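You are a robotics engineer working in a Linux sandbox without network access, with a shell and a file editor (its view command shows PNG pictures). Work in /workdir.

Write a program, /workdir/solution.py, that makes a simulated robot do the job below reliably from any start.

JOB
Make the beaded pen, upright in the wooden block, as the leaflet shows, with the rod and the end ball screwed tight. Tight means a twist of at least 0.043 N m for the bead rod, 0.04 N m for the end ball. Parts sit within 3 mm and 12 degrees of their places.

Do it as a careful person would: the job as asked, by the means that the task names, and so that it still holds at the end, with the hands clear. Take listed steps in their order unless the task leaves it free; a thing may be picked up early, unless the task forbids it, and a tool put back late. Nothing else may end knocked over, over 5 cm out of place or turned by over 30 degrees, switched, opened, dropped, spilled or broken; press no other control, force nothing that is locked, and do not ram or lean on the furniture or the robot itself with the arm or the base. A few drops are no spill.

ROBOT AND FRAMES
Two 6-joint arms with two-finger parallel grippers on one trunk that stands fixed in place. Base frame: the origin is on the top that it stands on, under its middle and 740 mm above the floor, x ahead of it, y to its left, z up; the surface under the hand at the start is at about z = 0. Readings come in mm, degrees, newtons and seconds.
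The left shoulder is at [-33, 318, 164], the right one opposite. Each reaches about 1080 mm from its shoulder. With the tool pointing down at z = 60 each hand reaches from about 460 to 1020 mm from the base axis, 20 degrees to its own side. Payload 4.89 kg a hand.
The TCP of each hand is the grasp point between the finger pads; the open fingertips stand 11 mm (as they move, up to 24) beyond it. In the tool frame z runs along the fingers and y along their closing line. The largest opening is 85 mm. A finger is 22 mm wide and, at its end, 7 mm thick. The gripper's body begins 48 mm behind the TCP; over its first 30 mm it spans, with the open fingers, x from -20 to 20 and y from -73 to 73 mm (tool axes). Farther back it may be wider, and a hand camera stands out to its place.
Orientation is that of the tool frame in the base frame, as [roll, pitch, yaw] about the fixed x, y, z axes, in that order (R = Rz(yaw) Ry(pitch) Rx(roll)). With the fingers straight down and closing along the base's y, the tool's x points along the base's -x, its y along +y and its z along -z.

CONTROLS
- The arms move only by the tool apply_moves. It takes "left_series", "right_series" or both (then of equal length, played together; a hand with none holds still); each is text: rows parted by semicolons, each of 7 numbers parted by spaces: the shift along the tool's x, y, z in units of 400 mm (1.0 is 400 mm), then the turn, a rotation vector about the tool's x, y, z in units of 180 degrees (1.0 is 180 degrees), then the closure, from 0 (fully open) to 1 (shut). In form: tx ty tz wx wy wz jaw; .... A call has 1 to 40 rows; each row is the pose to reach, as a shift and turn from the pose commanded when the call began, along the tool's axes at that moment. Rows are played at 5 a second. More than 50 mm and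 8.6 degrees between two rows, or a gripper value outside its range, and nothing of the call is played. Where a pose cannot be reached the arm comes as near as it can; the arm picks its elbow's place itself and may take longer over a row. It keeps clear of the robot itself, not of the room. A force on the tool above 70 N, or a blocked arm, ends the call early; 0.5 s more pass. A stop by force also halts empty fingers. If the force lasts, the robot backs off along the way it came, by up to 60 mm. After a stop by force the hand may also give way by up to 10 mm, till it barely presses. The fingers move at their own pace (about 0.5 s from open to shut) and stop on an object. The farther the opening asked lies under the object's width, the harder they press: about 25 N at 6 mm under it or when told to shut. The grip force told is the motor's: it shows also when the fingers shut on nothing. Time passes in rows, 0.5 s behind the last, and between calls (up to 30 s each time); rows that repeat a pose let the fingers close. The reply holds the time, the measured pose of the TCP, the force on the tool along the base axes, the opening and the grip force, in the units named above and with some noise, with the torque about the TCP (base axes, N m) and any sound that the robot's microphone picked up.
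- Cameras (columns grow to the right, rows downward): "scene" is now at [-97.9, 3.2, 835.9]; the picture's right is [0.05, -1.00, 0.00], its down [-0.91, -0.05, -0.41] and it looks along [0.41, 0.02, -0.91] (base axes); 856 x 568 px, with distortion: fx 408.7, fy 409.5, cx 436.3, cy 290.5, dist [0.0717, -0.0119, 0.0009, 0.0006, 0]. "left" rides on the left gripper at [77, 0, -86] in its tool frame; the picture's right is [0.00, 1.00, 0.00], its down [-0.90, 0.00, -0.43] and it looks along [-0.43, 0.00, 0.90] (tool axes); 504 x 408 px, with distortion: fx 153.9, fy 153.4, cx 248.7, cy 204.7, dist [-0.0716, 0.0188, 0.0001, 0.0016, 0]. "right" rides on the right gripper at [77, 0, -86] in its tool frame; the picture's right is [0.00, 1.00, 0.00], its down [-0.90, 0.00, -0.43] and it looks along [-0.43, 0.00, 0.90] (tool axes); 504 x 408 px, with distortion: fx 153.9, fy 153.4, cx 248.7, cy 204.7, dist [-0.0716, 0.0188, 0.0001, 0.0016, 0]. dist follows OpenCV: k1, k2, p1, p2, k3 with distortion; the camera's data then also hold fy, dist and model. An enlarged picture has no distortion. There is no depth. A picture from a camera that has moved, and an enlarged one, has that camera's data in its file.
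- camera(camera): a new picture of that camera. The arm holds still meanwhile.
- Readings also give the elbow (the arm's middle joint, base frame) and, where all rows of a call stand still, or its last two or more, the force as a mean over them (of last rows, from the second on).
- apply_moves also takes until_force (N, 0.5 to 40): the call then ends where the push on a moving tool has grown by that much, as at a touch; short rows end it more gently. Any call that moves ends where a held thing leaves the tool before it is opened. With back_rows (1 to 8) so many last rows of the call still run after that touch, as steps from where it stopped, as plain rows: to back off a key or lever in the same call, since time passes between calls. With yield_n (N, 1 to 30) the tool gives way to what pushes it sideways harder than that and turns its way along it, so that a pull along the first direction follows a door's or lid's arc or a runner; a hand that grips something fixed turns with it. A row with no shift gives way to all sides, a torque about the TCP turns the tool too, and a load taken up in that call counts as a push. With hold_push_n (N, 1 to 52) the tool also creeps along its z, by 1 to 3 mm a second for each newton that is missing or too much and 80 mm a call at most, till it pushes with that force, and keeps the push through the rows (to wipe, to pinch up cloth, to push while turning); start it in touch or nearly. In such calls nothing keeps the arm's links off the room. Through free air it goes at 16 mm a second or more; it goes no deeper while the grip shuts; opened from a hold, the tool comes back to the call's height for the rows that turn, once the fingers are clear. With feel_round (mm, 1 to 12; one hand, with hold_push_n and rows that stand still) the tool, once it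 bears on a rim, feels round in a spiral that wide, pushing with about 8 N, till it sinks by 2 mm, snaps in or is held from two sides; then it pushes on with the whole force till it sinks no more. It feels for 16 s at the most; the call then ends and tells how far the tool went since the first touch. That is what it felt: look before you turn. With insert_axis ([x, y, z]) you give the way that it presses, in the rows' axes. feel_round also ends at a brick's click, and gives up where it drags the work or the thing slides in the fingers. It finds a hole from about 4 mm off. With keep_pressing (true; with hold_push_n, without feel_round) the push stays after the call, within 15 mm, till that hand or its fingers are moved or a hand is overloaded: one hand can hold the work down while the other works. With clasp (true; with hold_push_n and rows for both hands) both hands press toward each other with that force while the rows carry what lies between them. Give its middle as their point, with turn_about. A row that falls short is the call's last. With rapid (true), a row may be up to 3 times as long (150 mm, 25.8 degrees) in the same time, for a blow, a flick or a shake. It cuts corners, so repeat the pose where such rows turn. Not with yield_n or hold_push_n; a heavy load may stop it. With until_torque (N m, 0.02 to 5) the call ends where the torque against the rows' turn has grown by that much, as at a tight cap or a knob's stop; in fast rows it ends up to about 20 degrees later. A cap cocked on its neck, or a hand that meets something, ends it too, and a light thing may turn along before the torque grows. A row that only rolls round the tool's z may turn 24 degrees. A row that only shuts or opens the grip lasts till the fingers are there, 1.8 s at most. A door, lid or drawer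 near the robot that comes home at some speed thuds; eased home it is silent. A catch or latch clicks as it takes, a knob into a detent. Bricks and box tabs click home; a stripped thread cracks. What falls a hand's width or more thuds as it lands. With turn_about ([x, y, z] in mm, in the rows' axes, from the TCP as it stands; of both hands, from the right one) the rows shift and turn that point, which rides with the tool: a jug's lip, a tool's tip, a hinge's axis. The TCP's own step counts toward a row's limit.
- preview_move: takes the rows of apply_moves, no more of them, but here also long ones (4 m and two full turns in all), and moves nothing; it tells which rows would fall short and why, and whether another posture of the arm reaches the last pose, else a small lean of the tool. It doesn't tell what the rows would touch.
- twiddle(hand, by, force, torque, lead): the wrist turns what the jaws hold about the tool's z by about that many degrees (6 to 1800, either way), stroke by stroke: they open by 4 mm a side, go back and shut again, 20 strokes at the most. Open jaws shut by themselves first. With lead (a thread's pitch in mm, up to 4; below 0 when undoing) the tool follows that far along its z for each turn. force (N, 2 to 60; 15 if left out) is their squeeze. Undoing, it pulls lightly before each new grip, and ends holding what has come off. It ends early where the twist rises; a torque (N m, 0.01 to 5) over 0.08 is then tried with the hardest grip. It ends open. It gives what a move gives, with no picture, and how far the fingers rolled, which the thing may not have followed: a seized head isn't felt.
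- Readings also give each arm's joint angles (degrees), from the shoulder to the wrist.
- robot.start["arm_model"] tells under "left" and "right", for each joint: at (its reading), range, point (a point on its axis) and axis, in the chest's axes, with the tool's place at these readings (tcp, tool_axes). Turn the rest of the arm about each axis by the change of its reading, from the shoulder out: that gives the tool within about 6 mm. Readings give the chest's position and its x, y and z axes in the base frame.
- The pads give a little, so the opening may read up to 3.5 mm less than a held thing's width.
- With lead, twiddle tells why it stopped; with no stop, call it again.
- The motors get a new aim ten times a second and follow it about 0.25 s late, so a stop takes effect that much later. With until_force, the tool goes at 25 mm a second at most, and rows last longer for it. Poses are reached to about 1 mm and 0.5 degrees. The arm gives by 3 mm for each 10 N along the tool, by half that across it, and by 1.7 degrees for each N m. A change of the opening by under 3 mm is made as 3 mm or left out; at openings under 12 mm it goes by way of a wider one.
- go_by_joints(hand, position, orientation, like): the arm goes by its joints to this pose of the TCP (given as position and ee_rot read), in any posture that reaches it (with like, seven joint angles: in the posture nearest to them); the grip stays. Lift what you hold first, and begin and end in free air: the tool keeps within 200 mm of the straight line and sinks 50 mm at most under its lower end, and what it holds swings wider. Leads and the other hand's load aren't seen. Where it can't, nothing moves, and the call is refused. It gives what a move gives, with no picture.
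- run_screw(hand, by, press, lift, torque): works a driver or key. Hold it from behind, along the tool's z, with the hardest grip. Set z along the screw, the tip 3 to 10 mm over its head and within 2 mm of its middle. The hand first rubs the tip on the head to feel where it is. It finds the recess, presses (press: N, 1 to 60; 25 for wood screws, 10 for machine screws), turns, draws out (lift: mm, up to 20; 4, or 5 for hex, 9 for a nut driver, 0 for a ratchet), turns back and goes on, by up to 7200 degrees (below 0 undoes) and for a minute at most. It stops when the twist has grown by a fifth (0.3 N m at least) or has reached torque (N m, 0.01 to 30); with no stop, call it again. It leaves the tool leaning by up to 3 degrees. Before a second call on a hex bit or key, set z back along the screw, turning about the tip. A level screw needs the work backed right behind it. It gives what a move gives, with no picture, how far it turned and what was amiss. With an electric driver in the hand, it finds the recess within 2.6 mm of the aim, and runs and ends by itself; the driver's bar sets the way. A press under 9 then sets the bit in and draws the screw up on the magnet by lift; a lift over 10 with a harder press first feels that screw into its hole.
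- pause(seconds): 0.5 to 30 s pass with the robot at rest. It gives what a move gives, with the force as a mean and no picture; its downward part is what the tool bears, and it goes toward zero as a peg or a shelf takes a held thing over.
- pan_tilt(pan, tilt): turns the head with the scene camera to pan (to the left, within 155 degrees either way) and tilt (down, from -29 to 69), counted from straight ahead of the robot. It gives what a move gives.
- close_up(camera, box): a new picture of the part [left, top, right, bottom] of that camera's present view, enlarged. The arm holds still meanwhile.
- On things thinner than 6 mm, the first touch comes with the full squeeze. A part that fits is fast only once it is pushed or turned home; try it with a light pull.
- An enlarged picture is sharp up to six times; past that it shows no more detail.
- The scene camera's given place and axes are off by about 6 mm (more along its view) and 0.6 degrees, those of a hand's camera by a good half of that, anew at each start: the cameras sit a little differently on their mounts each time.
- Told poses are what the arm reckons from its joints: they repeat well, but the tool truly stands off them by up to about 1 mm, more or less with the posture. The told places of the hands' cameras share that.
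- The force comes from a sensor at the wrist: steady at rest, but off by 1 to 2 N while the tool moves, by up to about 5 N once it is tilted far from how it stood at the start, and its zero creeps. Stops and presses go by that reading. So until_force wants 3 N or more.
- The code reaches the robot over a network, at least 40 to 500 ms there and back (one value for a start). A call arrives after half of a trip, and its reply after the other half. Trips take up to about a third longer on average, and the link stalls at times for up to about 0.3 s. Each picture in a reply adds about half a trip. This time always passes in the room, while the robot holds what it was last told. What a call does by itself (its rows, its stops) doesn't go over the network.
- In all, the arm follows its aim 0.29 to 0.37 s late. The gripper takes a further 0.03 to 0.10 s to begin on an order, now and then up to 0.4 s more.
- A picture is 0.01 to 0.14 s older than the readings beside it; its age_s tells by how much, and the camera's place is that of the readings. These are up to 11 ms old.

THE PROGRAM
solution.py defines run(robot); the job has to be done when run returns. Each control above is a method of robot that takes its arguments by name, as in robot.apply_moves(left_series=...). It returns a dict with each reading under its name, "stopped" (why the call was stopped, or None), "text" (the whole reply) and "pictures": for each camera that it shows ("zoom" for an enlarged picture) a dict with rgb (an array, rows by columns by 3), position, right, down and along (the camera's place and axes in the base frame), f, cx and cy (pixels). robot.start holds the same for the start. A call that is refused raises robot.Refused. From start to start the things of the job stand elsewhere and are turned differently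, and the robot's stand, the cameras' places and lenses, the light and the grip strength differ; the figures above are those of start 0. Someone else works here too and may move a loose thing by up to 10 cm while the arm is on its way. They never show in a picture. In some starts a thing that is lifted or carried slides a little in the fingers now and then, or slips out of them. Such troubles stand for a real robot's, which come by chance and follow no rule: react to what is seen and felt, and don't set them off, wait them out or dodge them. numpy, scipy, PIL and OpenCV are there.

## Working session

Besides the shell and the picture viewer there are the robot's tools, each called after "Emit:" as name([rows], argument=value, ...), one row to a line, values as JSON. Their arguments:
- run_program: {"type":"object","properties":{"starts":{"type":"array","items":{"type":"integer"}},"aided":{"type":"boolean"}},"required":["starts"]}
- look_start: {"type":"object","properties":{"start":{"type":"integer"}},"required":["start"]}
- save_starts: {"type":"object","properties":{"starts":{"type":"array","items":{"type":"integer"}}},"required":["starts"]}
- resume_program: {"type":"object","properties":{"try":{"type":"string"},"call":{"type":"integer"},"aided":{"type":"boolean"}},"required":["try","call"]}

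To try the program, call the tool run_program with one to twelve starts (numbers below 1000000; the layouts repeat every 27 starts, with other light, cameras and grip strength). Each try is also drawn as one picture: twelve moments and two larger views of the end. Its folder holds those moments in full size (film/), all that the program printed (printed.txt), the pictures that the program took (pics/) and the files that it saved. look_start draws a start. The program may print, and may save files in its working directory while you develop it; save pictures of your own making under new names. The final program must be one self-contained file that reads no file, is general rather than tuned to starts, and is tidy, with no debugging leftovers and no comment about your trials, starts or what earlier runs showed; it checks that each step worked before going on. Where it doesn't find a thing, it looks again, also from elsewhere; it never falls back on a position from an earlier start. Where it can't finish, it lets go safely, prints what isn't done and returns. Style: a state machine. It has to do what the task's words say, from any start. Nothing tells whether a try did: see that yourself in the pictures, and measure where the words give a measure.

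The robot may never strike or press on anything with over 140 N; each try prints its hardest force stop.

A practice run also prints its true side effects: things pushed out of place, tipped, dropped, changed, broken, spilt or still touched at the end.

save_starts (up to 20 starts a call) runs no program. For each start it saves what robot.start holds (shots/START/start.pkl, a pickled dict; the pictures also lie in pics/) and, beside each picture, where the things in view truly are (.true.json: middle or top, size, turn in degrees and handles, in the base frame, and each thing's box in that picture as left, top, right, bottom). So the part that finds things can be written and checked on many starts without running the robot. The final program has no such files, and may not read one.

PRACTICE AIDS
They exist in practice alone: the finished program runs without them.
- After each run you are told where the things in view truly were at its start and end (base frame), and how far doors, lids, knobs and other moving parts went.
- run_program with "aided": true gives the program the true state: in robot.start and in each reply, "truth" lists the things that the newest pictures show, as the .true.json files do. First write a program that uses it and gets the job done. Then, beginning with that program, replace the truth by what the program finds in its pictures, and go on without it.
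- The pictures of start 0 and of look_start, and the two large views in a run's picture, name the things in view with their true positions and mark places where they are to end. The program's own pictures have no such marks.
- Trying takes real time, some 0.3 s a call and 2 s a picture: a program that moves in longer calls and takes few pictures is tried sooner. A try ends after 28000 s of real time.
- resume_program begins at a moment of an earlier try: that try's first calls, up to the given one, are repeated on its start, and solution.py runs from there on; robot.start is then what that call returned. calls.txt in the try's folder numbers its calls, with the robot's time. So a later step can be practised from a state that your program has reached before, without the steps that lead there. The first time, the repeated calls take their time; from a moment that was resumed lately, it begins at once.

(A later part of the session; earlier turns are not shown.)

```bash
cd /workdir && cat src/e_job.py
```

```text
# --------------------------------------------------------------------------- the job

TRAVEL = 235.0
LOOKOUTS = [(290, 100, 380), (320, 180, 330), (330, 0, 400), (280, -80, 380)]
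# The left hand's way to its parking place, as x, y, z and yaw. It keeps the elbow in, off a wall beside the robot.
PARKING = [(300, 0, 300, 160), (300, 40, 520, 160), (220, 110, 660, 140), (90, 140, 690, 125)]
HOLD_HEIGHT, HOLD_LEAN, HOLD_REACH = 61.5, 73.0, 16.0
TIGHT = 0.07


class Job:
    """The state machine. Each state is a method that returns the next state."""

    def __init__(self, robot):
        self.robot, self.readings = robot, dict(robot.start)
        self.left, self.right = (Hand(robot, name, self.readings) for name in SIDE)
        self.hand = self.left
        self.step = 0
        self.layout, self.stock, self.surveys = {}, [], 0
        self.pen, self.leaflet_foot, self.held = np.zeros(3), None, None
        self.holding_barrel = False

    @property
    def part(self):
        return LEAFLET[min(self.step, len(LEAFLET) - 1)]

    # ---- getting about

    def other(self, hand):
        return self.left if hand is self.right else self.right

    def follow(self, hand, way):
        side = SIDE[hand.name]
        for x, y, z, yaw in way:
            hand.go([x, side * y, z], 180 + side * (yaw - 180), 0)

    def park(self, hand):
        """Raise an arm over its own base, out of the other's way."""
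        if not hand.parked:
            self.rise(hand)
            self.follow(hand, PARKING[1:] if hand.aim[2] > 320 else PARKING)
            hand.parked = True

    def use(self, hand):
        """Make a hand the working one."""
        if not self.holding_barrel:
            self.park(self.other(hand))
        if hand.parked:
            self.follow(hand, PARKING[-2:0:-1])
        hand.parked, self.hand = False, hand
        return hand

    def rise(self, hand):
        if hand.aim[2] < TRAVEL - 2:
            hand.go(at_height(hand.aim, TRAVEL))

    def travel(self, place, yaw, lean=0.0):
        """Go up and across, to stand above a place at the travelling height."""
        hand = self.hand
        self.rise(hand)
        hand.go(at_height(place, TRAVEL), yaw, lean, rest=2)

    def lower(self, place, yaw=None, lean=None):
        """Go down through what should be free air, stopping at any touch."""
        self.hand.go(place, yaw, lean, step=5, until_force=5, rest=2)

    def obstacles(self, hand, pen=True):
        found = [MAST - [0, 0, 0, 15], self.other(hand).posture().whole + [0, 0, 0, 15]]
        found += [capsule([self.leaflet_foot, y, 0], [self.leaflet_foot + 134, y, 265], 12)
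                  for y in self.leaflet_middle + np.arange(-240, 241, 30)]
        if pen:
            found.append(capsule(at_height(self.pen, BLOCK_TOP), at_height(self.pen, ROD_TOP + 8), 12))
        return np.vstack(found)

    def choose_grip(self, point, reach, leans, pen=True):
        """A yaw and lean with which the working hand has room to hold a thing at a point."""
        hand, options = self.hand, []
        obstacles, neutral = self.obstacles(hand, pen), hand.posture(point).neutral_yaw
        for lean in leans:
            for yaw in neutral + np.arange(-150, 151, 10):
                place = point - reach * attitude(yaw, lean)[:, 2]
                room = min(hand.posture(p, yaw, lean).room(obstacles) for p in (place, place + 60 * UP))
                options.append((min(room, 30) - 0.03 * abs(yaw - neutral) - 0.5 * abs(lean), yaw, lean, place))
        for merit, yaw, lean, place in sorted(options, key=lambda option: -option[0])[:25]:
            above = at_height(place, TRAVEL)
            halfway = ((hand.aim + above) / 2, (hand.yaw + yaw) / 2, lean)
            if merit > -20 and hand.can_reach([halfway, (above, yaw, lean), (place, yaw, lean)]):
                log('grip', yaw, lean, merit)
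                return yaw, lean
        raise Trouble(f"the {hand.name} hand finds no room at {np.round(point)}")

    # ---- looking

    def look_round(self, wanted):
        """Find the block and the boards from above, from one lookout after another till `wanted` shows."""
        hand = self.hand
        for _ in LOOKOUTS:
            self.rise(hand)
            x, beyond, z = LOOKOUTS[self.surveys % len(LOOKOUTS)]
            hand.go([x, self.pen[1] - SIDE[hand.name] * beyond, z], 180, 0, rest=2)
            view = hand.look()
            table = view.plan(MAP_CORNER, MAP_SHAPE, 0, MAP_PITCH)
            hand.white = np.median(table[table.min(axis=2) > 0], axis=0)
            self.layout = survey(view)
            log('layout', self.layout)
            if "block" in self.layout and wanted in self.layout:
                self.pen = self.layout["block"][0]
                if self.leaflet_foot is None:
                    # The leaflet stands behind the block, and the arms keep out of that space.
                    self.leaflet_foot, self.leaflet_middle = self.pen[0] + 185, self.pen[1] + 60
                return
            self.surveys += 1
        raise Trouble(f"the {wanted} cannot be seen")

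    def sight(self, shape, guess, radius, what, least=0.4):
        """Find a shape near a guess in an enlarged picture. Gives the point and the view."""
        view = self.hand.zoom(guess)
        point, match = view.find(shape, guess, radius)
        log('sight', what, point, point - guess, match, view)
        if match < least:
            raise Trouble(f"the {what} is not where it should be")
        return point, view

    def calibrate_camera(self, hand):
        """Learn how the camera sits on a hand by looking at the block's hole from all round."""
        self.use(hand)
        self.look_round("block")
        spot, sightings = at_height(self.pen, BLOCK_TOP), []
        hand.camera_shift, hand.camera_turn = np.zeros(3), np.eye(3)
        neutral = hand.posture(spot + 50 * UP).neutral_yaw
        self.travel(spot, neutral)

        def misses(x):
            hand.camera_shift, hand.camera_turn = x[:3], Rotation.from_rotvec(x[3:6], degrees=True).as_matrix()
            found = []
            for view, pixel in sightings:
                view.correct(hand.camera_shift, hand.camera_turn)
                found += list((view.pixels(at_height(x[6:], BLOCK_TOP)) - pixel) / view.lens["f"]
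                              * np.linalg.norm(spot - view.eye))
            return np.concatenate([found, x[:3] / 30, x[3:6] / 3.5])

        for turn, height, back in ((0, 200, 0), (-90, 130, 0), (-90, 85, 0), (0, 85, 60), (0, 85, 0),
                                   (90, 85, 0), (90, 160, 60)):
            hand.go(at_height(spot, height) - back * heading(neutral + turn), neutral + turn, rest=2)
            point, view = self.sight(hole, spot, 14 if len(sightings) < 2 else 5, "block's hole")
            sightings.append((view, view.pixels(point)))
            fit = least_squares(misses, [0, 0, 0, 0, 0, 0, *spot[:2]])
            worst, spot = np.abs(misses(fit.x)[:-6]).max(), at_height(fit.x[6:], BLOCK_TOP)
        log('calibration', hand.name, fit.x, worst)
        if worst > 0.6:
            raise Trouble("the views of the block's hole do not agree")
        self.pen, hand.calibrated = spot, True

    def take_stock(self):
        """Tell which bead stands on each peg of the bead board."""
        hand, board = self.hand, self.layout["beads"]
        self.travel(board[0] + [25, 50, 0], hand.posture(at_height(board[0], TRAVEL)).neutral_yaw + 60)
        self.stock = []
        for seat in BEAD_SEATS:
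            view = hand.zoom(on_board(board, seat, PINK.mark))
            kinds = [(*recognise(view, hand.white, bead, on_board(board, seat, bead.mark), 10), bead)
                     for bead in dict.fromkeys(BEADS)]
            point, match, bead = max(kinds, key=lambda kind: kind[1])
            log('stock', seat, bead.name, match, point, view)
            if match > 0.4:
                self.stock.append((match, bead, point))

    # ---- the states

    def start(self):
        for hand in (self.left, self.right):
            hand.go(at_height(hand.aim, max(hand.aim[2], 400)), opening=30)
        self.follow(self.right, [(330, 330, 620, 170), *PARKING[2:]])
        self.right.parked = True
        return self.calibrate

    def calibrate(self):
        self.again = self.calibrate
        for hand in (self.left, self.right):
            if not hand.calibrated:
                self.calibrate_camera(hand)
        return self.locate

    def recover(self):
        hand = self.hand
        if self.held is not None and hand.set_fingers(0) < self.part.width - 2:
            log('LOST', self.part.name, truth(self, self.part.name))
            self.held, self.again = None, self.locate
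        if self.held is None:
            hand.set_fingers(max(30, hand.opening))
        if self.holding_barrel:
            self.release_barrel()
        self.use(hand)
        self.stock = []
        self.look_round("block")
        log(truth(self, self.part.name))
        return self.again

    def locate(self):
        """Find where the next part stands."""
        part, self.again = self.part, self.locate
        self.use(self.left if part in BEADS else self.right)
        if part in BEADS:
            if not any(bead is part for _, bead, _ in self.stock):
                self.look_round("beads")
                self.take_stock()
            choices = [entry for entry in self.stock if entry[1] is part]
            if not choices:
                raise Trouble(f"there is no {part.name} on the board")
            best = max(choices, key=lambda entry: entry[0])
            self.stock = [entry for entry in self.stock if entry is not best]
            self.source = best[2]
        else:
            self.look_round("parts")
            self.source = on_board(self.layout["parts"], part.seat, part.mark)
        return self.pick

    def pick(self):
        part, hand, point = self.part, self.hand, self.source
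        yaw, lean = self.choose_grip(point, part.reach, (0, -10, -20) if part in BEADS else (0,))
        along = attitude(yaw, lean)[:, 2]
        hand.jaw = 1 - 30 / FULL_OPENING
        self.travel(point - 42 * along, yaw, lean)
        for radius in (10, 3):
            view = hand.zoom(point)
            found, match = recognise(view, hand.white, part, point, radius)
            log('pick', part.name, found, found - point, match, view)
            if match < 0.35:
                raise Trouble(f"the {part.name} is not where it should be")
            point = found
            if radius == 10:
                self.lower(point - 42 * along)
        reach = part.reach + abs(lean) / 10
        self.lower(point - reach * along)
        view = hand.zoom(point)
        hand.set_fingers(0)
        log('gripped', hand.opening, hand.reading('gripper_force'), hand.reading('contact_force'))
        if abs(hand.opening - part.width) > 2:
            raise Trouble(f"the fingers shut to {hand.opening:.1f} mm on the {part.name}")
        self.held = view.in_tool(point)
        hand.zoom(point)
        self.again = {BARREL: self.seat_barrel, CARTRIDGE: self.seat_cartridge, ROD: self.set_rod,
                      BALL: self.set_ball}.get(part, self.thread_bead)
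        hand.go(hand.aim + 40 * UP, step=8)
        return self.again

    def present(self, z, back=0.0):
        """Bring the held part's point to the height z over the pen, or `back` short of it."""
        hand = self.hand
        yaw, lean = self.choose_grip(at_height(self.pen, z - 30), self.held[2], (round(hand.lean),), pen=False)
        place = at_height(self.pen, z) - attitude(yaw, lean) @ self.held - back * heading(yaw)
        self.travel(place, yaw, lean)
        self.lower(place)

    def let_go(self):
        self.hand.set_fingers(self.part.width + 8)
        self.held = None

    def next_part(self):
        print(f"{self.part.name}: in place")
        self.step += 1
        return self.locate if self.step < len(LEAFLET) else self.finish

    def seat_barrel(self):
        hand = self.hand
        self.present(BLOCK_TOP + BARREL.height + 14, back=12)
        self.pen, view = self.sight(hole, at_height(self.pen, BLOCK_TOP), 9, "block's hole")
        top = view.from_tool(self.held)
        hand.zoom(top - 55 * UP); hand.zoom(top)
        seat = hand.aim + at_height(self.pen, BARREL_TOP) - top
        hand.go(at_height(seat, hand.aim[2] - 8))
        touched = hand.feel(seat + 25 * UP) or hand.feel(seat + 17 * UP, 3, step=0.7) or hand.feel(seat + 3 * UP)
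        log('in', touched, hand.place - seat, hand.reading('contact_force'))
        hand.press(6, 2)
        log('seat', hand.place - seat, hand.reading('contact_force'), self.readings['text'][-420:], truth(self, 'barrel', 'block'))
        self.let_go()
        hand.go(seat + 42 * UP, opening=30, rest=2)
        self.pen, _ = self.sight(barrel_top, at_height(self.pen, BARREL_TOP), 3, "barrel")
        return self.next_part()

    def seat_cartridge(self):
        hand = self.hand
        self.present(BARREL_TOP + CARTRIDGE.height + 14, back=10)
        self.pen, view = self.sight(barrel_top, at_height(self.pen, BARREL_TOP), 9, "barrel")
        top = view.from_tool(self.held)
        hand.zoom(top - 70 * UP); hand.zoom(top)
        seat = hand.aim + at_height(self.pen, CARTRIDGE_TOP) - top
        hand.go(at_height(seat, hand.aim[2] - 8))
        touched = hand.feel(seat + 3.5 * UP, step=3)
        log('seat', touched, hand.place - seat, hand.reading('contact_force'))
        self.let_go()
        hand.go(seat + 30 * UP, opening=30, rest=2)
        self.sight(CARTRIDGE.shape, at_height(self.pen, CARTRIDGE_TOP), 3, "cartridge", 0)
        return self.next_part()

    def set_rod(self):
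        hand = self.hand
        self.present(BARREL_TOP + ROD.height + 26, back=10)
        self.pen, view = self.sight(barrel_top, at_height(self.pen, BARREL_TOP), 9, "barrel")
        cap, view = self.sight(rod_cap, view.from_tool(self.held) - (ROD_TOP - CAP_TOP) * UP, 6, "rod's cap", 0.2)
        seat = hand.aim + at_height(self.pen, CAP_TOP + 3 * THREAD_PITCH) - cap
        hand.go(at_height(seat, hand.aim[2] - 8))
        self.lower(seat + 6 * UP)
        touched = hand.feel(seat - 3 * UP, 3, step=0.5)
        log('seat', touched, hand.place - seat, hand.reading('contact_force'))
        self.let_go()
        hand.go(seat + 52 * UP, opening=30, rest=2)
        self.sight(ROD.shape, at_height(self.pen, ROD_TOP + 3 * THREAD_PITCH), 4, "rod's tip", 0)
        return self.screw_rod

    def hold_barrel(self):
        """The barrel turns freely in the block, so the left hand holds it from the side."""
        hand = self.use(self.left)
        obstacles, axis = self.obstacles(hand, pen=False), at_height(self.pen, HOLD_HEIGHT)

        def room(yaw):
            along = attitude(yaw, HOLD_LEAN)[:, 2]
            return min(hand.posture(axis - (HOLD_REACH + back) * along + rise * UP, yaw, HOLD_LEAN).room(obstacles)
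                       for back, rise in ((0, 0), (40, 0), (40, 160)))
        yaw = max(range(205, 281, 5), key=lambda yaw: min(room(yaw), 60) - 0.2 * abs(yaw - 240))
        log('hold', yaw, [round(room(y)) for y in range(205, 281, 5)])
        along = attitude(yaw, HOLD_LEAN)[:, 2]
        ready = axis - (HOLD_REACH + 40) * along
        hand.go(at_height(ready, 340), yaw, 0, opening=36)
        hand.go(at_height(ready, 280), yaw, HOLD_LEAN)
        hand.go(at_height(ready, 200))
        self.lower(ready)
        foot, view = self.sight(barrel_foot, at_height(self.pen, BLOCK_TOP), 5, "barrel", 0.3)
        self.lower(hand.aim + at_height(foot, HOLD_HEIGHT) - view.from_tool([0, 0, HOLD_REACH]))
        hand.zoom(axis)
        hand.set_fingers(0)
        self.holding_barrel = True
        log('holds', hand.opening, hand.reading('gripper_force'), hand.reading('contact_force'))
        hand.zoom(axis + 20 * UP)

    def release_barrel(self):
        self.park(self.right)
        hand = self.hand = self.left
        hand.set_fingers(30)
        self.holding_barrel = False
        hand.go(hand.aim - 40 * hand.aim_axes[:, 2], step=15)
        hand.go(at_height(hand.aim, 280))
        hand.go(at_height(hand.aim, 340), lean=0)

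    def find_tip(self, z):
        """Place the rod's tip from both sides of the hand that holds the barrel. The hand ends above it."""
        tip, sightings = at_height(self.pen, z), []
        for side, radius in ((-1, 7), (1, 3)):
            self.travel(tip, self.left.yaw + side * 90)
            tip, view = self.sight(ROD.shape, tip, radius, "rod's tip", 0.25)
            sightings.append((view, tip))
        tip, miss = crossing(sightings)
        log('tip', tip, miss)
        return tip

    def grip(self, width):
        if abs(self.hand.set_fingers(0) - width) > 2:
            raise Trouble(f"the fingers shut to {self.hand.opening:.1f} mm instead of {width} mm")

    def wrench(self, axis, last, opening):
        """Turn what the fingers hold clockwise, toward the yaw `last`, and let go. True if it is felt to be tight."""
        hand, twist = self.hand, 0.0
        if hand.slide(yaw=last, about=axis, until_torque=TIGHT):
            hand.set_fingers(opening)
        else:
            hand.go(yaw=hand.yaw - 12, about=axis, turn_step=3)
            loaded = hand.twist(axis)
            hand.set_fingers(opening)
            twist = loaded - hand.twist(axis)
        log('wrench', hand.yaw, twist, hand.reading('contact_force'), truth(self, 'ball', 'rod', 'barrel'))
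        return twist > TIGHT

    def screw_rod(self):
        self.again = self.screw_rod
        self.hold_barrel()
        hand = self.use(self.right)
        tip = self.find_tip(ROD_TOP + 3 * THREAD_PITCH)
        first = hand.posture(tip).neutral_yaw + 120
        place = at_height(tip, ROD_TOP - 6)
        self.lower(place, first)
        for stroke in range(5):
            hand.go(place - 0.5 * stroke * UP, first)
            self.grip(ROD.width)
            hand.go(hand.aim - 0.6 * UP, first - 240)
            hand.set_fingers(16)
        log(truth(self, 'rod', 'barrel'))
        tip = self.find_tip(ROD_TOP)
        return self.tighten_rod

    def tighten_rod(self):
        hand = self.hand
        obstacles = self.obstacles(hand, pen=False)
        cap, _ = self.sight(rod_cap, at_height(self.pen, CAP_TOP), 4, "rod's cap", 0.2)
        axis = at_height(cap, CAP_TOP - 4)

        def pose(yaw):
            return axis - 18 * attitude(yaw, -25)[:, 2], yaw, -25

        def room(first):
            return min(hand.posture(*pose(first - turned), 16).room(obstacles) for turned in (0, 30, 60))
        first = max(range(200, 341, 10), key=lambda yaw: room(yaw) - 0.05 * abs(yaw - self.left.yaw - 30))
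        log('tighten', first, [round(room(y)) for y in range(200, 341, 10)])
        hand.jaw = 1 - 24 / FULL_OPENING
        self.travel(*pose(first))
        self.lower(*pose(first))
        for _ in range(8):
            self.grip(BARREL.width)
            if self.wrench(axis, first - 50, 24):
                break
            hand.go(yaw=first, about=axis)
        else:
            raise Trouble("the rod does not come tight")
        hand.go(at_height(hand.aim, TRAVEL), step=15)
        self.release_barrel()
        return self.next_part()

    def thread_bead(self):
        part, hand = self.part, self.hand
        stack = CAP_TOP + sum(bead.height for bead in LEAFLET[3:self.step])
        self.present(ROD_TOP + part.width + 10)
        tip = at_height(self.pen, ROD_TOP)
        for radius in (8, 2):
            tip, view = self.sight(rod_tip(ROD_TOP - stack), tip, radius, "rod's tip", 0.4)
            bead, match = view.find(part.shape, view.from_tool(self.held), 3)
            log('held', view.in_tool(bead), self.held, match)
            above = hand.aim + at_height(tip - bead, 0)
            hand.go(above - 2 * UP, rest=2)
        under_palm = ROD_TOP - 43
        release = at_height(above, max(under_palm, stack + 2 + FINGERTIP + abs(hand.lean) / 5))
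        touched = hand.feel(above + (ROD_TOP - part.height / 2 - 5 - bead[2]) * UP, 3, step=1.5)
        log('thread', touched, hand.reading('contact_force'))
        hand.zoom(tip)
        touched = hand.feel(release, 3, step=4)
        log('thread', touched, hand.reading('contact_force'))
        self.let_go()
        hand.go(at_height(hand.aim, ROD_TOP + 36), opening=30, rest=2)
        self.sight(part.shape, at_height(tip, stack + part.height / 2), 4, part.name, 0)
        log(truth(self, part.name.split()[0], 'rod', 'block'))
        return self.next_part()

    def set_ball(self):
        self.hold_barrel()
        hand = self.use(self.right)
        tip, yaw = at_height(self.pen, ROD_TOP), self.left.yaw + 90
        place = at_height(self.pen, ROD_TOP + 24) - attitude(yaw) @ self.held
        self.travel(place, yaw)
        self.lower(place)
        for radius in (6, 2):
            tip, view = self.sight(rod_tip(8), tip, radius, "rod's tip", 0.4)
            bead, match = view.find(BALL.shape, view.from_tool(self.held), 3)
            log('held', view.in_tool(bead), self.held, match)
            bead = view.from_tool(self.held)
            above = hand.aim + at_height(tip - bead, 0)
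            hand.go(above - 2 * UP, rest=2)
        self.lower(above + (ROD_TOP + 8 - bead[2]) * UP)
        touched = hand.feel(above + (ROD_TOP - 2 - bead[2]) * UP, 3, step=0.5)
        log('ball', touched, hand.place + hand.axes @ self.held, hand.reading('contact_force'), truth(self, 'ball', 'rod', 'barrel'))
        hand.zoom(tip)
        self.tip = tip
        return self.screw_ball

    def screw_ball(self):
        hand = self.hand
        axis = hand.aim + hand.aim_axes @ self.held
        neutral = hand.posture(axis).neutral_yaw
        self.held = None
        for stroke in range(8):
            if self.wrench(axis, neutral - 120, 22):
                break
            hand.go(hand.aim - 0.5 * UP, neutral + 120)
            self.grip(BALL.width)
        else:
            raise Trouble("the ball does not come tight")
        hand.go(at_height(hand.aim, TRAVEL), opening=30, rest=2)
        self.sight(BALL.shape, at_height(axis, 172.5), 3, "ball", 0)
        self.release_barrel()
        return self.next_part()

    def finish(self):
        return None


def run(robot):
    job = Job(robot)
    state = job.start
    troubles = Counter()
    while state:
        log('==', state.__name__, job.readings["time"])
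        try:
            state = state()
        except Trouble as trouble:
            print(f"{job.part.name}: {trouble}")
            log('TROUBLE', trouble)
            troubles[job.step] += 1
            state = job.recover if troubles[job.step] < 3 else None
```

```bash
cd /workdir && cat dev/rec.py dev/build.py dev/ev.sh dev/sv.py dev/lv.py dev/t_tip.py; ls runs; ls dev; nproc; free -g
```

```text
# ---- dev recorder
import pickle, sys as _sys
np.set_printoptions(precision=2,suppress=True,linewidth=200)
_INHAND=[]; _SEEN={}; _REC=[]; _TAG=['']; _LOG=open('log.txt','w'); _JOB=[]; _CALLS=[0]
_V0=View.__init__
def _vinit(self,picture,hand):
    _V0(self,picture,hand)
    names=[]; f=_sys._getframe(2)
    while f and len(names)<4: names.append(f.f_code.co_name); f=f.f_back
    pic=dict(picture); pic['rgb']=cv2.imencode('.png',picture['rgb'])[1]
    self.idx=len(_REC); j=_JOB[0] if _JOB else None
    _REC.append(dict(pic=pic,hand=hand.name,place=hand.place,axes=hand.axes,shift=hand.camera_shift,turn=hand.camera_turn,white=hand.white,w=hand.opening,tag=_TAG[0],who=names,step=j and j.step,held=j and j.held,pen=j and j.pen,time=hand.readings.get('time'),finds=[]))
View.__init__=_vinit
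View.__repr__=lambda s:'#%d'%s.idx
_F0=View.find
def _find(self,shape,guess,radius):
    r=_F0(self,shape,guess,radius); _REC[self.idx]['finds'].append((np.array(guess),radius,r[0],r[1],shape(r[0],self.eye))); return r
View.find=_find
def _fmt(a):
    if isinstance(a,(float,np.floating)): return '%.3g'%a if abs(a)<1 else '%.1f'%a
    return str(a)
def log(*a): _LOG.write('[%d] '%_CALLS[0]+' '.join(_fmt(x) for x in a)+'\n'); _LOG.flush()
def truth(job,*keys):
    return [(t['name'][:8],t['centre'],t['yaw'],t['tilt']) for t in job.readings.get('truth') or [] if any(k in t['name'] for k in keys)]
_J0=Job.__init__
def _jinit(self,robot): _JOB.append(self); _J0(self,robot)
Job.__init__=_jinit
class _Spy:
    def __init__(s,r):
        for t in r.start.get('truth') or []: _SEEN.setdefault(t['name'],[]).append(np.array(t['centre']))
        s._r=r; s.start=dict(r.start); s.Refused=r.Refused
        if 'RESUME' in globals(): s.start['pictures']={h:dict(l,rgb=np.zeros((408,504,3))) for h,l in LENS.items()}
    def __getattr__(s,n):
        f=getattr(s._r,n)
        def g(**k):
            _CALLS[0]+=1; r=f(**k)
            for t in r.get('truth') or []:
                key=t['name']; c=np.array(t['centre']); L=_SEEN.setdefault(key,[])
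                if key!='mica tub' and len(L) and min(np.linalg.norm(c[:2]-o[:2]) for o in L)>8 and c[2]<60 and not(_JOB[0].step and np.linalg.norm(c[:2]-_JOB[0].pen[:2])<8 and 'block' not in key) and min(np.linalg.norm(c[:2]-np.array(r.get(h+'_position',[9e3]*3))[:2]) for h in('left','right'))>25: log('  MOVED',key,L[-1],c,t['yaw'],t['tilt']); L.append(c)
                elif not len(L): L.append(c)
            j=_JOB[0]
            if j.held is None: _INHAND.clear()
            elif r.get('truth') and j.hand.name+'_position' in r:
                c=[t for t in r['truth'] if j.part.name in t['name']]; P=np.array(r[j.hand.name+'_position'])
                if c:
                    t=min(c,key=lambda t:np.linalg.norm(t['centre']-P)); A=Rotation.from_euler('xyz',r[j.hand.name+'_ee_rot'],degrees=True).as_matrix()
                    q=np.array([*(A.T@(t['centre']-P)),t['tilt']])
                    if np.linalg.norm(q[:3])<80:
                        if not _INHAND: _INHAND.append(q)
                        elif (np.abs(q-_INHAND[-1])/[1,1,1,1.6]).max()>1.9 and r[j.hand.name+'_opening']<j.part.width+3: log('  SLID',j.part.name,_INHAND[-1],q,'at',P); _INHAND.append(q)
            if r.get('stopped'): log('  STOP',n,r['stopped'][:90],r[_JOB[0].hand.name+'_position'],r[_JOB[0].hand.name+'_contact_force'])
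            if n=='apply_moves':
                if 'as far as' in r['text']: log('  SHORT',r['text'][r['text'].index('as far as'):][:160].split('\n')[0])
                for l in r['text'].split('\n'):
                    if 'sound' in l or 'heard' in l or 'microphone' in l: log('  SOUND',l[:160])
            return r
        return g
_S0=Job.__dict__
_run=run
def _snap(job):
    keep=lambda o:{k:v for k,v in o.__dict__.items() if k not in('robot','readings','left','right','hand')}
    d=keep(job); d['again']=getattr(d.get('again'),'__name__','locate'); d['stock']=[(m,b.name,p) for m,b,p in job.stock]
    return pickle.dumps(dict(job=d,left=keep(job.left),right=keep(job.right),hand=job.hand.name))
_SNAPS={}
for _n in [n for n in STATES]:
    def _wrap(f):
        def g(self):
            _SNAPS[_CALLS[0]]=(f.__name__,_snap(self)); return f(self)
        g.__name__=f.__name__; return g
    setattr(Job,_n,_wrap(getattr(Job,_n)))
if 'RESUME' in globals():
    def _resume(self):
        name,blob=RESUME[1]; d=pickle.loads(blob); self.__dict__.update(d['job'])
        self.again=getattr(self,self.again); self.stock=[(m,[b for b in BEADS if b.name==n][0],p) for m,n,p in self.stock]
        self.left.__dict__.update(d['left']); self.right.__dict__.update(d['right']); self.hand=getattr(self,d['hand'])
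        _CALLS[0]=RESUME[0]; return getattr(self,name)
    Job.start=_resume
def run(robot):
    try: _run(_Spy(robot))
    finally: pickle.dump(_REC,open('views.pkl','wb')); pickle.dump(_SNAPS,open('snaps.pkl','wb'))
# build.py [run call]  -> dev solution.py, optionally resuming from a state boundary
import sys,glob,pickle,re
src=''.join(open(f).read() for f in sorted(glob.glob('/workdir/src/*.py')))
st=src[src.index('# ---- the states'):]
states=[m for m in re.findall(r'    def (\w+)\(self\):',st) if re.search(r'self\.%s\b(?!\()'%m,src) and m!='part']
extra='\nSTATES=%r\n'%states
if len(sys.argv)>2:
    sn=pickle.load(open(f'/workdir/runs/{sys.argv[1]}/snaps.pkl','rb')); c=int(sys.argv[2])
    extra+='RESUME=%r\n'%((c,sn[c]),); print('resume',sn[c][0])
    v=[r['pic'] for r in pickle.load(open('/workdir/runs/017_start16/views.pkl','rb')) if 'dist' in r['pic']]
    extra+='LENS=%r\n'%{h:{k:(list(map(float,p[k])) if k=='dist' else p[k]) for k in('f','fy','cx','cy','dist')} for h,p in zip(('left','right'),v)}
open('/workdir/solution.py','w').write(src+extra+open('/workdir/dev/rec.py').read())
# ev.sh N [tail]: events of the runs numbered N
for d in /workdir/runs/$1_*; do echo "## $(basename $d) $(tail -1 $d/calls.txt)"; grep 'STOP\|MOVED\|SHORT\|SOUND\|SLID\|LOST\|TROUBLE\|NOTE' $d/log.txt | sed 's/apply_moves stopped in//;s/the force on the tool changed by as much as was asked; the/touch/' | grep -v "touch\|it sank\|torque grew" | cut -c1-200; [ -n "$2" ] && tail -$2 $d/log.txt | cut -c1-230; done; true
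# sv.py run idx... : montage of recorded views with fitted outlines
exec(open('/workdir/dev/lv.py').read())
run=sys.argv[1]; R=pickle.load(open(f'/workdir/runs/{run}/views.pkl','rb'))
idx=[]; opts=[a for a in sys.argv[2:] if a[0].isalpha()]
for a in sys.argv[2:]:
    if a[0].isalpha(): continue
    if ':' in a: x,y=a.split(':'); idx+=list(range(int(x),min(int(y or 9999),len(R))))
    else: idx.append(int(a)%len(R))
ims=[]
for i in idx:
    v=mk(R[i]); im=img(v)
    if 'crop' in opts:
        ims.append(cv2.resize(im[104:304,152:352],(400,400),interpolation=cv2.INTER_CUBIC))
        if 'raw' not in opts:
            for f in R[i]['finds']: draw(ims[-1],v,f[4],k=2,o=(304,208))
        continue
    if 'raw' not in opts:
        for f in R[i]['finds']: draw(im,v,f[4])
    ims.append(im)
n=len(ims); cols=min(n,3 if n in(5,6,9) else 4 if n<=12 else 5)
sz=(400,400) if 'crop' in opts else (504,408) if cols<=3 else (420,340)
if cols==5: sz=(sz[0]*4//5,sz[1]*4//5)
mont(ims,cols,'/workdir/tmp/a.png',sz,['%d %s'%(i,[w for w in R[i]['who'] if w not in('sight','g','run')][0]) for i in idx])
# load recorded views
import sys,pickle,types,numpy as np,cv2,glob
_src=''.join(open(f).read() for f in sorted(glob.glob('/workdir/src/*.py')))
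exec(compile(_src,'src','exec'),globals())
def mk(r,corr=True):
    pic=dict(r['pic']); pic['rgb']=cv2.imdecode(pic['rgb'],1)
    h=types.SimpleNamespace(place=r['place'],axes=r['axes'],camera_shift=r['shift'] if corr else np.zeros(3),camera_turn=r['turn'] if corr else np.eye(3),name=r['hand'],opening=r['w'])
    v=View(pic,h); v.r=r; v.tag=r['tag']; v.hand=r['hand']; return v
def load(run): return [mk(r) for r in pickle.load(open(f'/workdir/runs/{run}/views.pkl','rb'))]
def img(v): return np.ascontiguousarray(v.rgb.astype(np.uint8)[...,::-1])
def draw(im,v,curves,col=(0,255,0),r=1,k=1,o=(0,0)):
    for w,c in curves:
        for p in v.pixels(c): cv2.circle(im,(int(round(((p[0]+.5)*k-.5-o[0])*16)),int(round(((p[1]+.5)*k-.5-o[1])*16))),r*12,col if w>0 else (0,0,255),-1,cv2.LINE_AA,4)
def mont(ims,cols,out,size=(420,340),labels=None):
    o=[]
    for k,i in enumerate(ims):
        i=cv2.resize(i,size,interpolation=cv2.INTER_AREA if i.shape[1]>size[0] else cv2.INTER_CUBIC)
        if labels: cv2.putText(i,str(labels[k]),(4,14),0,.45,(0,255,255),1)
        o.append(i)
    while len(o)%cols:o.append(np.zeros_like(o[0]))
    cv2.imwrite(out,np.vstack([np.hstack(o[i:i+cols]) for i in range(0,len(o),cols)]))
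np.set_printoptions(precision=2,suppress=True,linewidth=160)

def crop(v,p,outl=(),half=80,k=2.5,dy=0):
    c=v.pixels(p).astype(int)+[0,dy]; im=np.pad(img(v),((600,600),(600,600),(0,0)))[c[1]+600-half:c[1]+600+half,c[0]+600-half:c[0]+600+half]
    im=cv2.resize(im,None,fx=k,fy=k,interpolation=cv2.INTER_CUBIC); draw(im,v,outl,k=k,o=(c-half)*k); return im
exec(open('/workdir/dev/lv.py').read())
def rod_tip(free):
    def shape(point, eye):
        return [(3, ring(point - 0.7 * UP, 1.2, eye)), (0.7, ring(point, 0.5, eye)), *flanks(3, point, 1.2, -min(free,22), -2, eye),
                *flanks(-1, point, 1.2, 2.5, 6.5, eye)]
    return shape
ring0=ring
def ring(centre, radius, eye, start=-180, end=180):
    near = np.arctan2(eye[1] - centre[1], eye[0] - centre[0])
    a = near + np.radians(np.linspace(start, end, int((radius + 1.5) * (end - start) / 40)))
    return centre + radius * np.column_stack([np.cos(a), np.sin(a), 0 * a])
ims=[]
for run in sys.argv[1:]:
  for v in load(run):
    f=v.r['finds']
    if f and f[0][0][2]>171 and f[0][0][2]<175 and len(f[0][4])==5:
        g=at_height(v.r['pen'],f[0][0][2]); free=ROD_TOP-CAP_TOP-sum(b.height for b in LEAFLET[3:v.r['step']])
        p,m=v.find(rod_tip(free),g,9)
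        v2=mk(v.r); c=v.pixels(p).astype(int); v2.slopes[max(c[1]-12,0):c[1]+12,c[0]-12:c[0]+12]=0; v2.slopes[:c[1],c[0]-12:c[0]+12]=0
        p2,m2=v2.find(rod_tip(free),g,9)
        print(run,v.r['step'],free,'new',p,round(m,2),'old',f[0][2][:2]-p[:2],round(f[0][3],2),'rival',round(m2,2),(p2-p)[:2])
        ims.append(crop(v,p,rod_tip(free)(p,v.eye),half=40,k=3,dy=-15))
mont(ims,8,'tmp/a.png',(200,200))
002_start1
003_start1
004_start0
005_start0
006_start0
007_start0
008_start0
009_start0
010_start0
011_start0
012_start0
013_start2
014_start2
015_start2
016_start16
016_start19
016_start2
017_start16
018_start16
019_start16
020_start16
021_start16
022_start16
023_start16
024_start16
025_start0
025_start2
026_start2
027_start2
028_start0
028_start2
029_start0
029_start2
030_start0
030_start2
031_start13
031_start19
031_start2
031_start3
031_start5
031_start9
bases.py
build.py
collect.py
e1.py
e2.py
e3.py
e4.py
e5.py
e6.py
e7.py
e8.py
ev.sh
kin.py
last.sh
lib0.py
lv.py
mont.py
plan.py
rec.py
sv.py
t1.py
t_tip.py
2
               total        used        free      shared  buff/cache   available
Mem:               3           0           3           0           0           3
Swap:              0           0           0
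```

```bash
cd /workdir && sed -n 1,140p runs/031_start3/log.txt | cut -c1-260; ls runs/031_start3
```

```text
[0] == start 0
[5] == calibrate 9.4
[7] board 0.254 [  60. -354.] 0 0.0651
[7] board 0.597 [339. 264.] 75.0 -0.665
[7] board 0.643 [ 309. -147.] 85.0 -0.00851
[7] layout {'block': (array([279.,  21.,   0.]), 0.0), 'parts': (array([339., 264.,   0.]), np.float64(255.0)), 'beads': (array([ 309., -147.,    0.]), np.float64(265.0))}
[10] sight block's hole [280.38  19.86  46.  ] [ 1.38 -1.14  0.  ] 0.885 #1
[12] sight block's hole [278.46  23.95  46.  ] [-1.92  4.09  0.  ] 0.835 #2
[14] sight block's hole [280.76  22.27  46.  ] [-0.67 -0.69  0.  ] 0.721 #3
[16] sight block's hole [281.27  22.31  46.  ] [-0.64 -0.6   0.  ] 0.842 #4
[18] sight block's hole [281.76  22.65  46.  ] [-0.16 -0.03 -0.  ] 0.698 #5
[20] sight block's hole [281.63  22.53  46.  ] [-0.25 -0.08  0.  ] 0.841 #6
[22] sight block's hole [281.84  22.87  46.  ] [0.03 0.29 0.  ] 0.875 #7
[22] calibration left [  0.01   3.88   3.89   0.15  -0.07   0.23 281.78  22.63] 0.127
[31] board 0.305 [309.   6.] 87.5 0.537
[31] board 0.651 [336. 258.] 77.5 -0.724
[31] board 0.687 [ 306. -141.] 87.5 -0.00373
[31] layout {'block': (array([279.,  21.,   0.]), 0.0), 'parts': (array([336., 258.,   0.]), np.float64(257.5)), 'beads': (array([ 306., -141.,    0.]), np.float64(267.5))}
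[34] sight block's hole [282.19  19.98  46.  ] [ 3.19 -1.02  0.  ] 0.898 #9
[36] sight block's hole [279.3   21.29  46.  ] [-2.89  1.31  0.  ] 0.891 #10
[38] sight block's hole [281.16  22.11  46.  ] [-0.17  0.03  0.  ] 0.797 #11
[40] sight block's hole [282.5   21.95  46.  ] [ 1.1  -0.06  0.  ] 0.878 #12
[42] sight block's hole [281.67  21.99  46.  ] [ 0.04 -0.12  0.  ] 0.71 #13
[44] sight block's hole [281.85  21.77  46.  ] [ 0.16 -0.32  0.  ] 0.718 #14
[46] sight block's hole [281.84  21.94  46.  ] [ 0.09 -0.07  0.  ] 0.755 #15
[46] calibration right [  0.32   3.12  -2.13   0.23  -0.19   0.26 281.77  22.01] 0.132
[46] == locate 75.3
[49] board 0.288 [312.   6.] 87.5 0.525
[49] board 0.669 [339. 261.] 75.0 -0.708
[49] board 0.721 [ 309. -144.] 85.0 0.000317
[49] layout {'block': (array([279.,  21.,   0.]), 0.0), 'parts': (array([339., 261.,   0.]), np.float64(255.0)), 'beads': (array([ 309., -144.,    0.]), np.float64(85.0))}
[49] == pick 81.5
[50] grip 235.1 0 30.0
[52] pick barrel [388.54 285.59  89.  ] [0.88 1.39 0.  ] 0.761 #17
[54] pick barrel [388.45 285.05  89.  ] [-0.09 -0.54  0.  ] 0.702 #18
[57] gripped 12.2 45.0 [-0.6  0.6  1.3]
[59] == seat_barrel 100.2
[60] grip 227.8 0 30.0
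[64] sight block's hole [281.78  22.14  46.  ] [2.78 1.14 0.  ] 0.781 #21
[70] in False [-0.32  0.23  2.93] [0.3 0.2 1. ]
[71] seat [-4.72 -3.47  0.53] [6.1 0.5 6.4] 2, 6.18]
right_torque: [-0.07, -0.29, 0.0]
right_opening: 12.2
right_gripper_force: 45.0
right_joint angles: [47.9, 10.3, 0.0, 121.6, 132.6, 90.2, 1.3]
right_elbow: [105.9, -359.0, 582.0]
right joints allow a turn about the tool's z of: [170.0, -170.0]
the right tool went since the first touch: [-4.3, -3.5, 0.0]
chest position: [-0.0, -0.0, 163.9]
chest axes: [[1.0, 0.0, 0.0001], [0.0, 1.0, 0.0], [-0.0001, 0.0, 1.0]] [('wooden p', [278.0, 20.0, 23.0], -89.0, 0), ('short pe', [278.0, 19.0, 46.0], -112.0, 1)]
[74]   MOVED short pen barrel [388. 286.  54.] [278.  19.  46.] -112.0 0
[74] sight barrel [278.6   19.31  81.  ] [-3.18 -2.83  0.  ] 0.572 #24
[74] == locate 140.8
[77] board 0.261 [306.   6.] 87.5 0.494
[77] board 0.664 [339. 261.] 77.5 -0.707
[77] board 0.722 [ 309. -144.] 85.0 -0.00196
[77] layout {'block': (array([276.,  18.,   0.]), 0.0), 'parts': (array([339., 261.,   0.]), np.float64(257.5)), 'beads': (array([ 309., -144.,    0.]), np.float64(265.0))}
[77] == pick 144.8
[78] grip 233.1 0 30.0
[80] pick cartridge [372.78 219.08  96.  ] [1.32 1.12 0.  ] 0.596 #26
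[82] pick cartridge [373.21 218.65  96.  ] [ 0.43 -0.43  0.  ] 0.769 #27
[85] gripped 4.3 40.7 [-1.5  1.7  0.1]
[87] == seat_cartridge 162.7
[88] grip 227.8 0 30.0
[92] sight barrel [278.22  18.82  81.  ] [2.22 0.82 0.  ] 0.744 #30
[96]   STOP apply_moves stopped in row 7 (right hand): the force on the tool changed by as much as was asked; the  [277.5, 18.9, 165.9] [-0.7, 1.3, 1.0]
[96] seat True [ 0.08  0.39 62.83] [-0.7  1.3  1. ]
[99] sight cartridge [278.54  20.47  90.  ] [0.33 1.65 0.  ] 0.732 #33
[99] == locate 176.1
[102] board 0.257 [306.   6.] 87.5 0.508
[102] board 0.656 [339. 261.] 77.5 -0.722
[102] board 0.718 [ 309. -144.] 85.0 0.00166
[102] layout {'block': (array([276.,  18.,   0.]), 0.0), 'parts': (array([339., 261.,   0.]), np.float64(257.5)), 'beads': (array([ 309., -144.,    0.]), np.float64(85.0))}
[102] == pick 180.1
[103] grip 241.4 0 30.0
[105] pick bead rod [306.21 305.94 114.  ] [3.56 1.03 0.  ] 0.616 #35
[107] pick bead rod [306.21 305.69 114.  ] [ 0.   -0.25  0.  ] 0.684 #36
[110] gripped 2.5 37.9 [-0.5  1.2  1. ]
[112] == set_rod 198.4
[113] grip 227.8 0 30.0
[117] sight barrel [279.1   20.06  81.  ] [3.1  2.06 0.  ] 0.643 #39
[118] sight rod's cap [282.72  24.91 127.34] [-0.82 -0.37  0.  ] 0.665 #40
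[121]   STOP apply_moves stopped in row 15 (right hand): the force on the tool changed by as much as was asked; the [278.4, 20.1, 165.4] [-0.8, 0.7, 1.0]
[121] seat True [-0.22 -0.2  -0.2 ] [-0.8  0.7  1. ]
[124] sight rod's tip [278.16  18.96 174.25] [-0.95 -1.1   0.  ] 0.5 #41
[124] == screw_rod 215.9
[131] hold 240 [-51, -52, -40, -25, -11, 7, 24, 40, 40, 40, 40, 40, 27, -1000, -1000, -1000]
[136] sight barrel [278.63  21.22  46.  ] [-0.47  1.16  0.  ] 0.665 #42
[139] holds 11.9 45.2 [1.1 2.1 0.2]
[144] sight rod's tip [278.67  18.69 174.25] [-0.44 -1.37  0.  ] 0.604 #45
[147] sight rod's tip [278.34  18.89 174.25] [-0.32  0.2   0.  ] 0.65 #46
[147] tip [278.51  18.79 174.62] 0.00189
[177] [('short pe', [278.0, 19.0, 46.0], -114.0, 0), ('bead rod', [278.0, 19.0, 124.0], -118.0, 0)]
[180] sight rod's tip [278.67  18.54 172.  ] [-0.43 -1.52  0.  ] 0.627 #47
[183] sight rod's tip [278.41  18.52 172.  ] [-0.26 -0.02  0.  ] 0.664 #48
[183] tip [278.54  18.53 172.2 ] 0.0784
[183] == tighten_rod 360.2
[184] sight rod's cap [278.6   18.32  96.  ] [-0.5  -1.74  0.  ] 0.555 #49
[184] tighten 270 [-20, -11, -7, -7, -7, -7, -7, -6, -7, -7, -7, -7, -7, -10, -19]
[188]   STOP apply_moves stopped in row 5 (right hand): the torque grew by the amount asked; the commanded pose is  [275.8, 11.3, 108.9] [-0.7, 1.8, 0.7]
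[193]    felt [0.12 0.1  0.12 0.1 ]
[198]    felt [ 0.01 -0.01 -0.02 -0.03]
[198] wrench 237.6 0.12 [-0.7  0.7  0.4] [('short pe', [278.0, 19.0, 46.0], -116.0, 0), ('bead rod', [279.0, 19.0, 124.0], -136.0, 0), ('end ball', [289.0, 238.0, 32.0], -104.0, 0)]
[207] == locate 402.9
[209] board 0.261 [  60. -354.] 0 0.0638
[209] board 0.608 [339. 261.] 75.0 -0.659
[209] board 0.642 [ 309. -144.] 85.0 -0.006
[209] layout {'block': (array([276.,  18.,   0.]), 0.0), 'parts': (array([339., 261.,   0.]), np.float64(255.0)), 'beads': (array([ 309., -144.,    0.]), np.float64(265.0))}
[211]    tint pink bead 0.787 46.0 0.243 1.3
[211]    tint gold spacer 0.842 46.8 0.242 1.3
[211]    tint white bead 0.587 50.0 0.312 1.3
[211]    tint teal bead 0.335 248.3 0.0386 0.553
[211]    tint yellow bead 0.587 50.0 0.312 1.3
[211] stock (-52, -55) gold spacer 0.842 [259.63 -88.36  28.  ] #51
[212]    tint pink bead 0.866 325.7 0.3 1.3
[212]    tint gold spacer 0.763 325.5 0.299 1.3
[212]    tint white bead 0.575 326.9 0.339 1.2
[212]    tint teal bead 0.313 291.6 0.0938 0.589
[212]    tint yellow bead 0.575 326.9 0.339 1.2
[212] stock (-52, 0) pink bead 0.866 [314.59 -92.3   31.  ] #52
[213]    tint pink bead 0.679 53.8 0.629 1.3
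[213]    tint gold spacer 0.639 53.8 0.611 1.3
[213]    tint white bead 0.878 53.7 0.651 1.3
[213]    tint teal bead 0.496 52.3 0.669 1.2
[213]    tint yellow bead 0.878 53.7 0.651 1.3
[213] stock (-52, 55) yellow bead 0.878 [369.61 -96.3   32.  ] #53
[214]    tint pink bead 0.58 0.237 0.0146 1.3
[214]    tint gold spacer 0.475 358.9 0.0145 1.3
[214]    tint white bead 0.886 359.6 0.0158 1.3
[214]    tint teal bead 0.369 15.3 0.0227 1.3
[214]    tint yellow bead 0.886 359.6 0.0158 1.3
[214] stock (0, -55) white bead 0.886 [ 255.94 -140.31   32.  ] #54
[215]    tint pink bead 0.519 182.3 0.538 1.0
[215]    tint gold spacer 0.428 182.2 0.538 1.0
[215]    tint white bead 0.584 181.6 0.522 1.0
[215]    tint teal bead 0.754 182.1 0.523 1.0
[215]    tint yellow bead 0.584 181.6 0.522 1.0
[215] stock (0, 0) teal bead 0.754 [ 310.89 -144.36   34.  ] #55
[216]    tint pink bead 0.748 236.9 0.104 0.389
[216]    tint gold spacer 0.604 241.4 0.0965 0.397
calls.txt
film
film.png
log.txt
pics
printed.txt
snaps.pkl
solution.py
views.pkl
```

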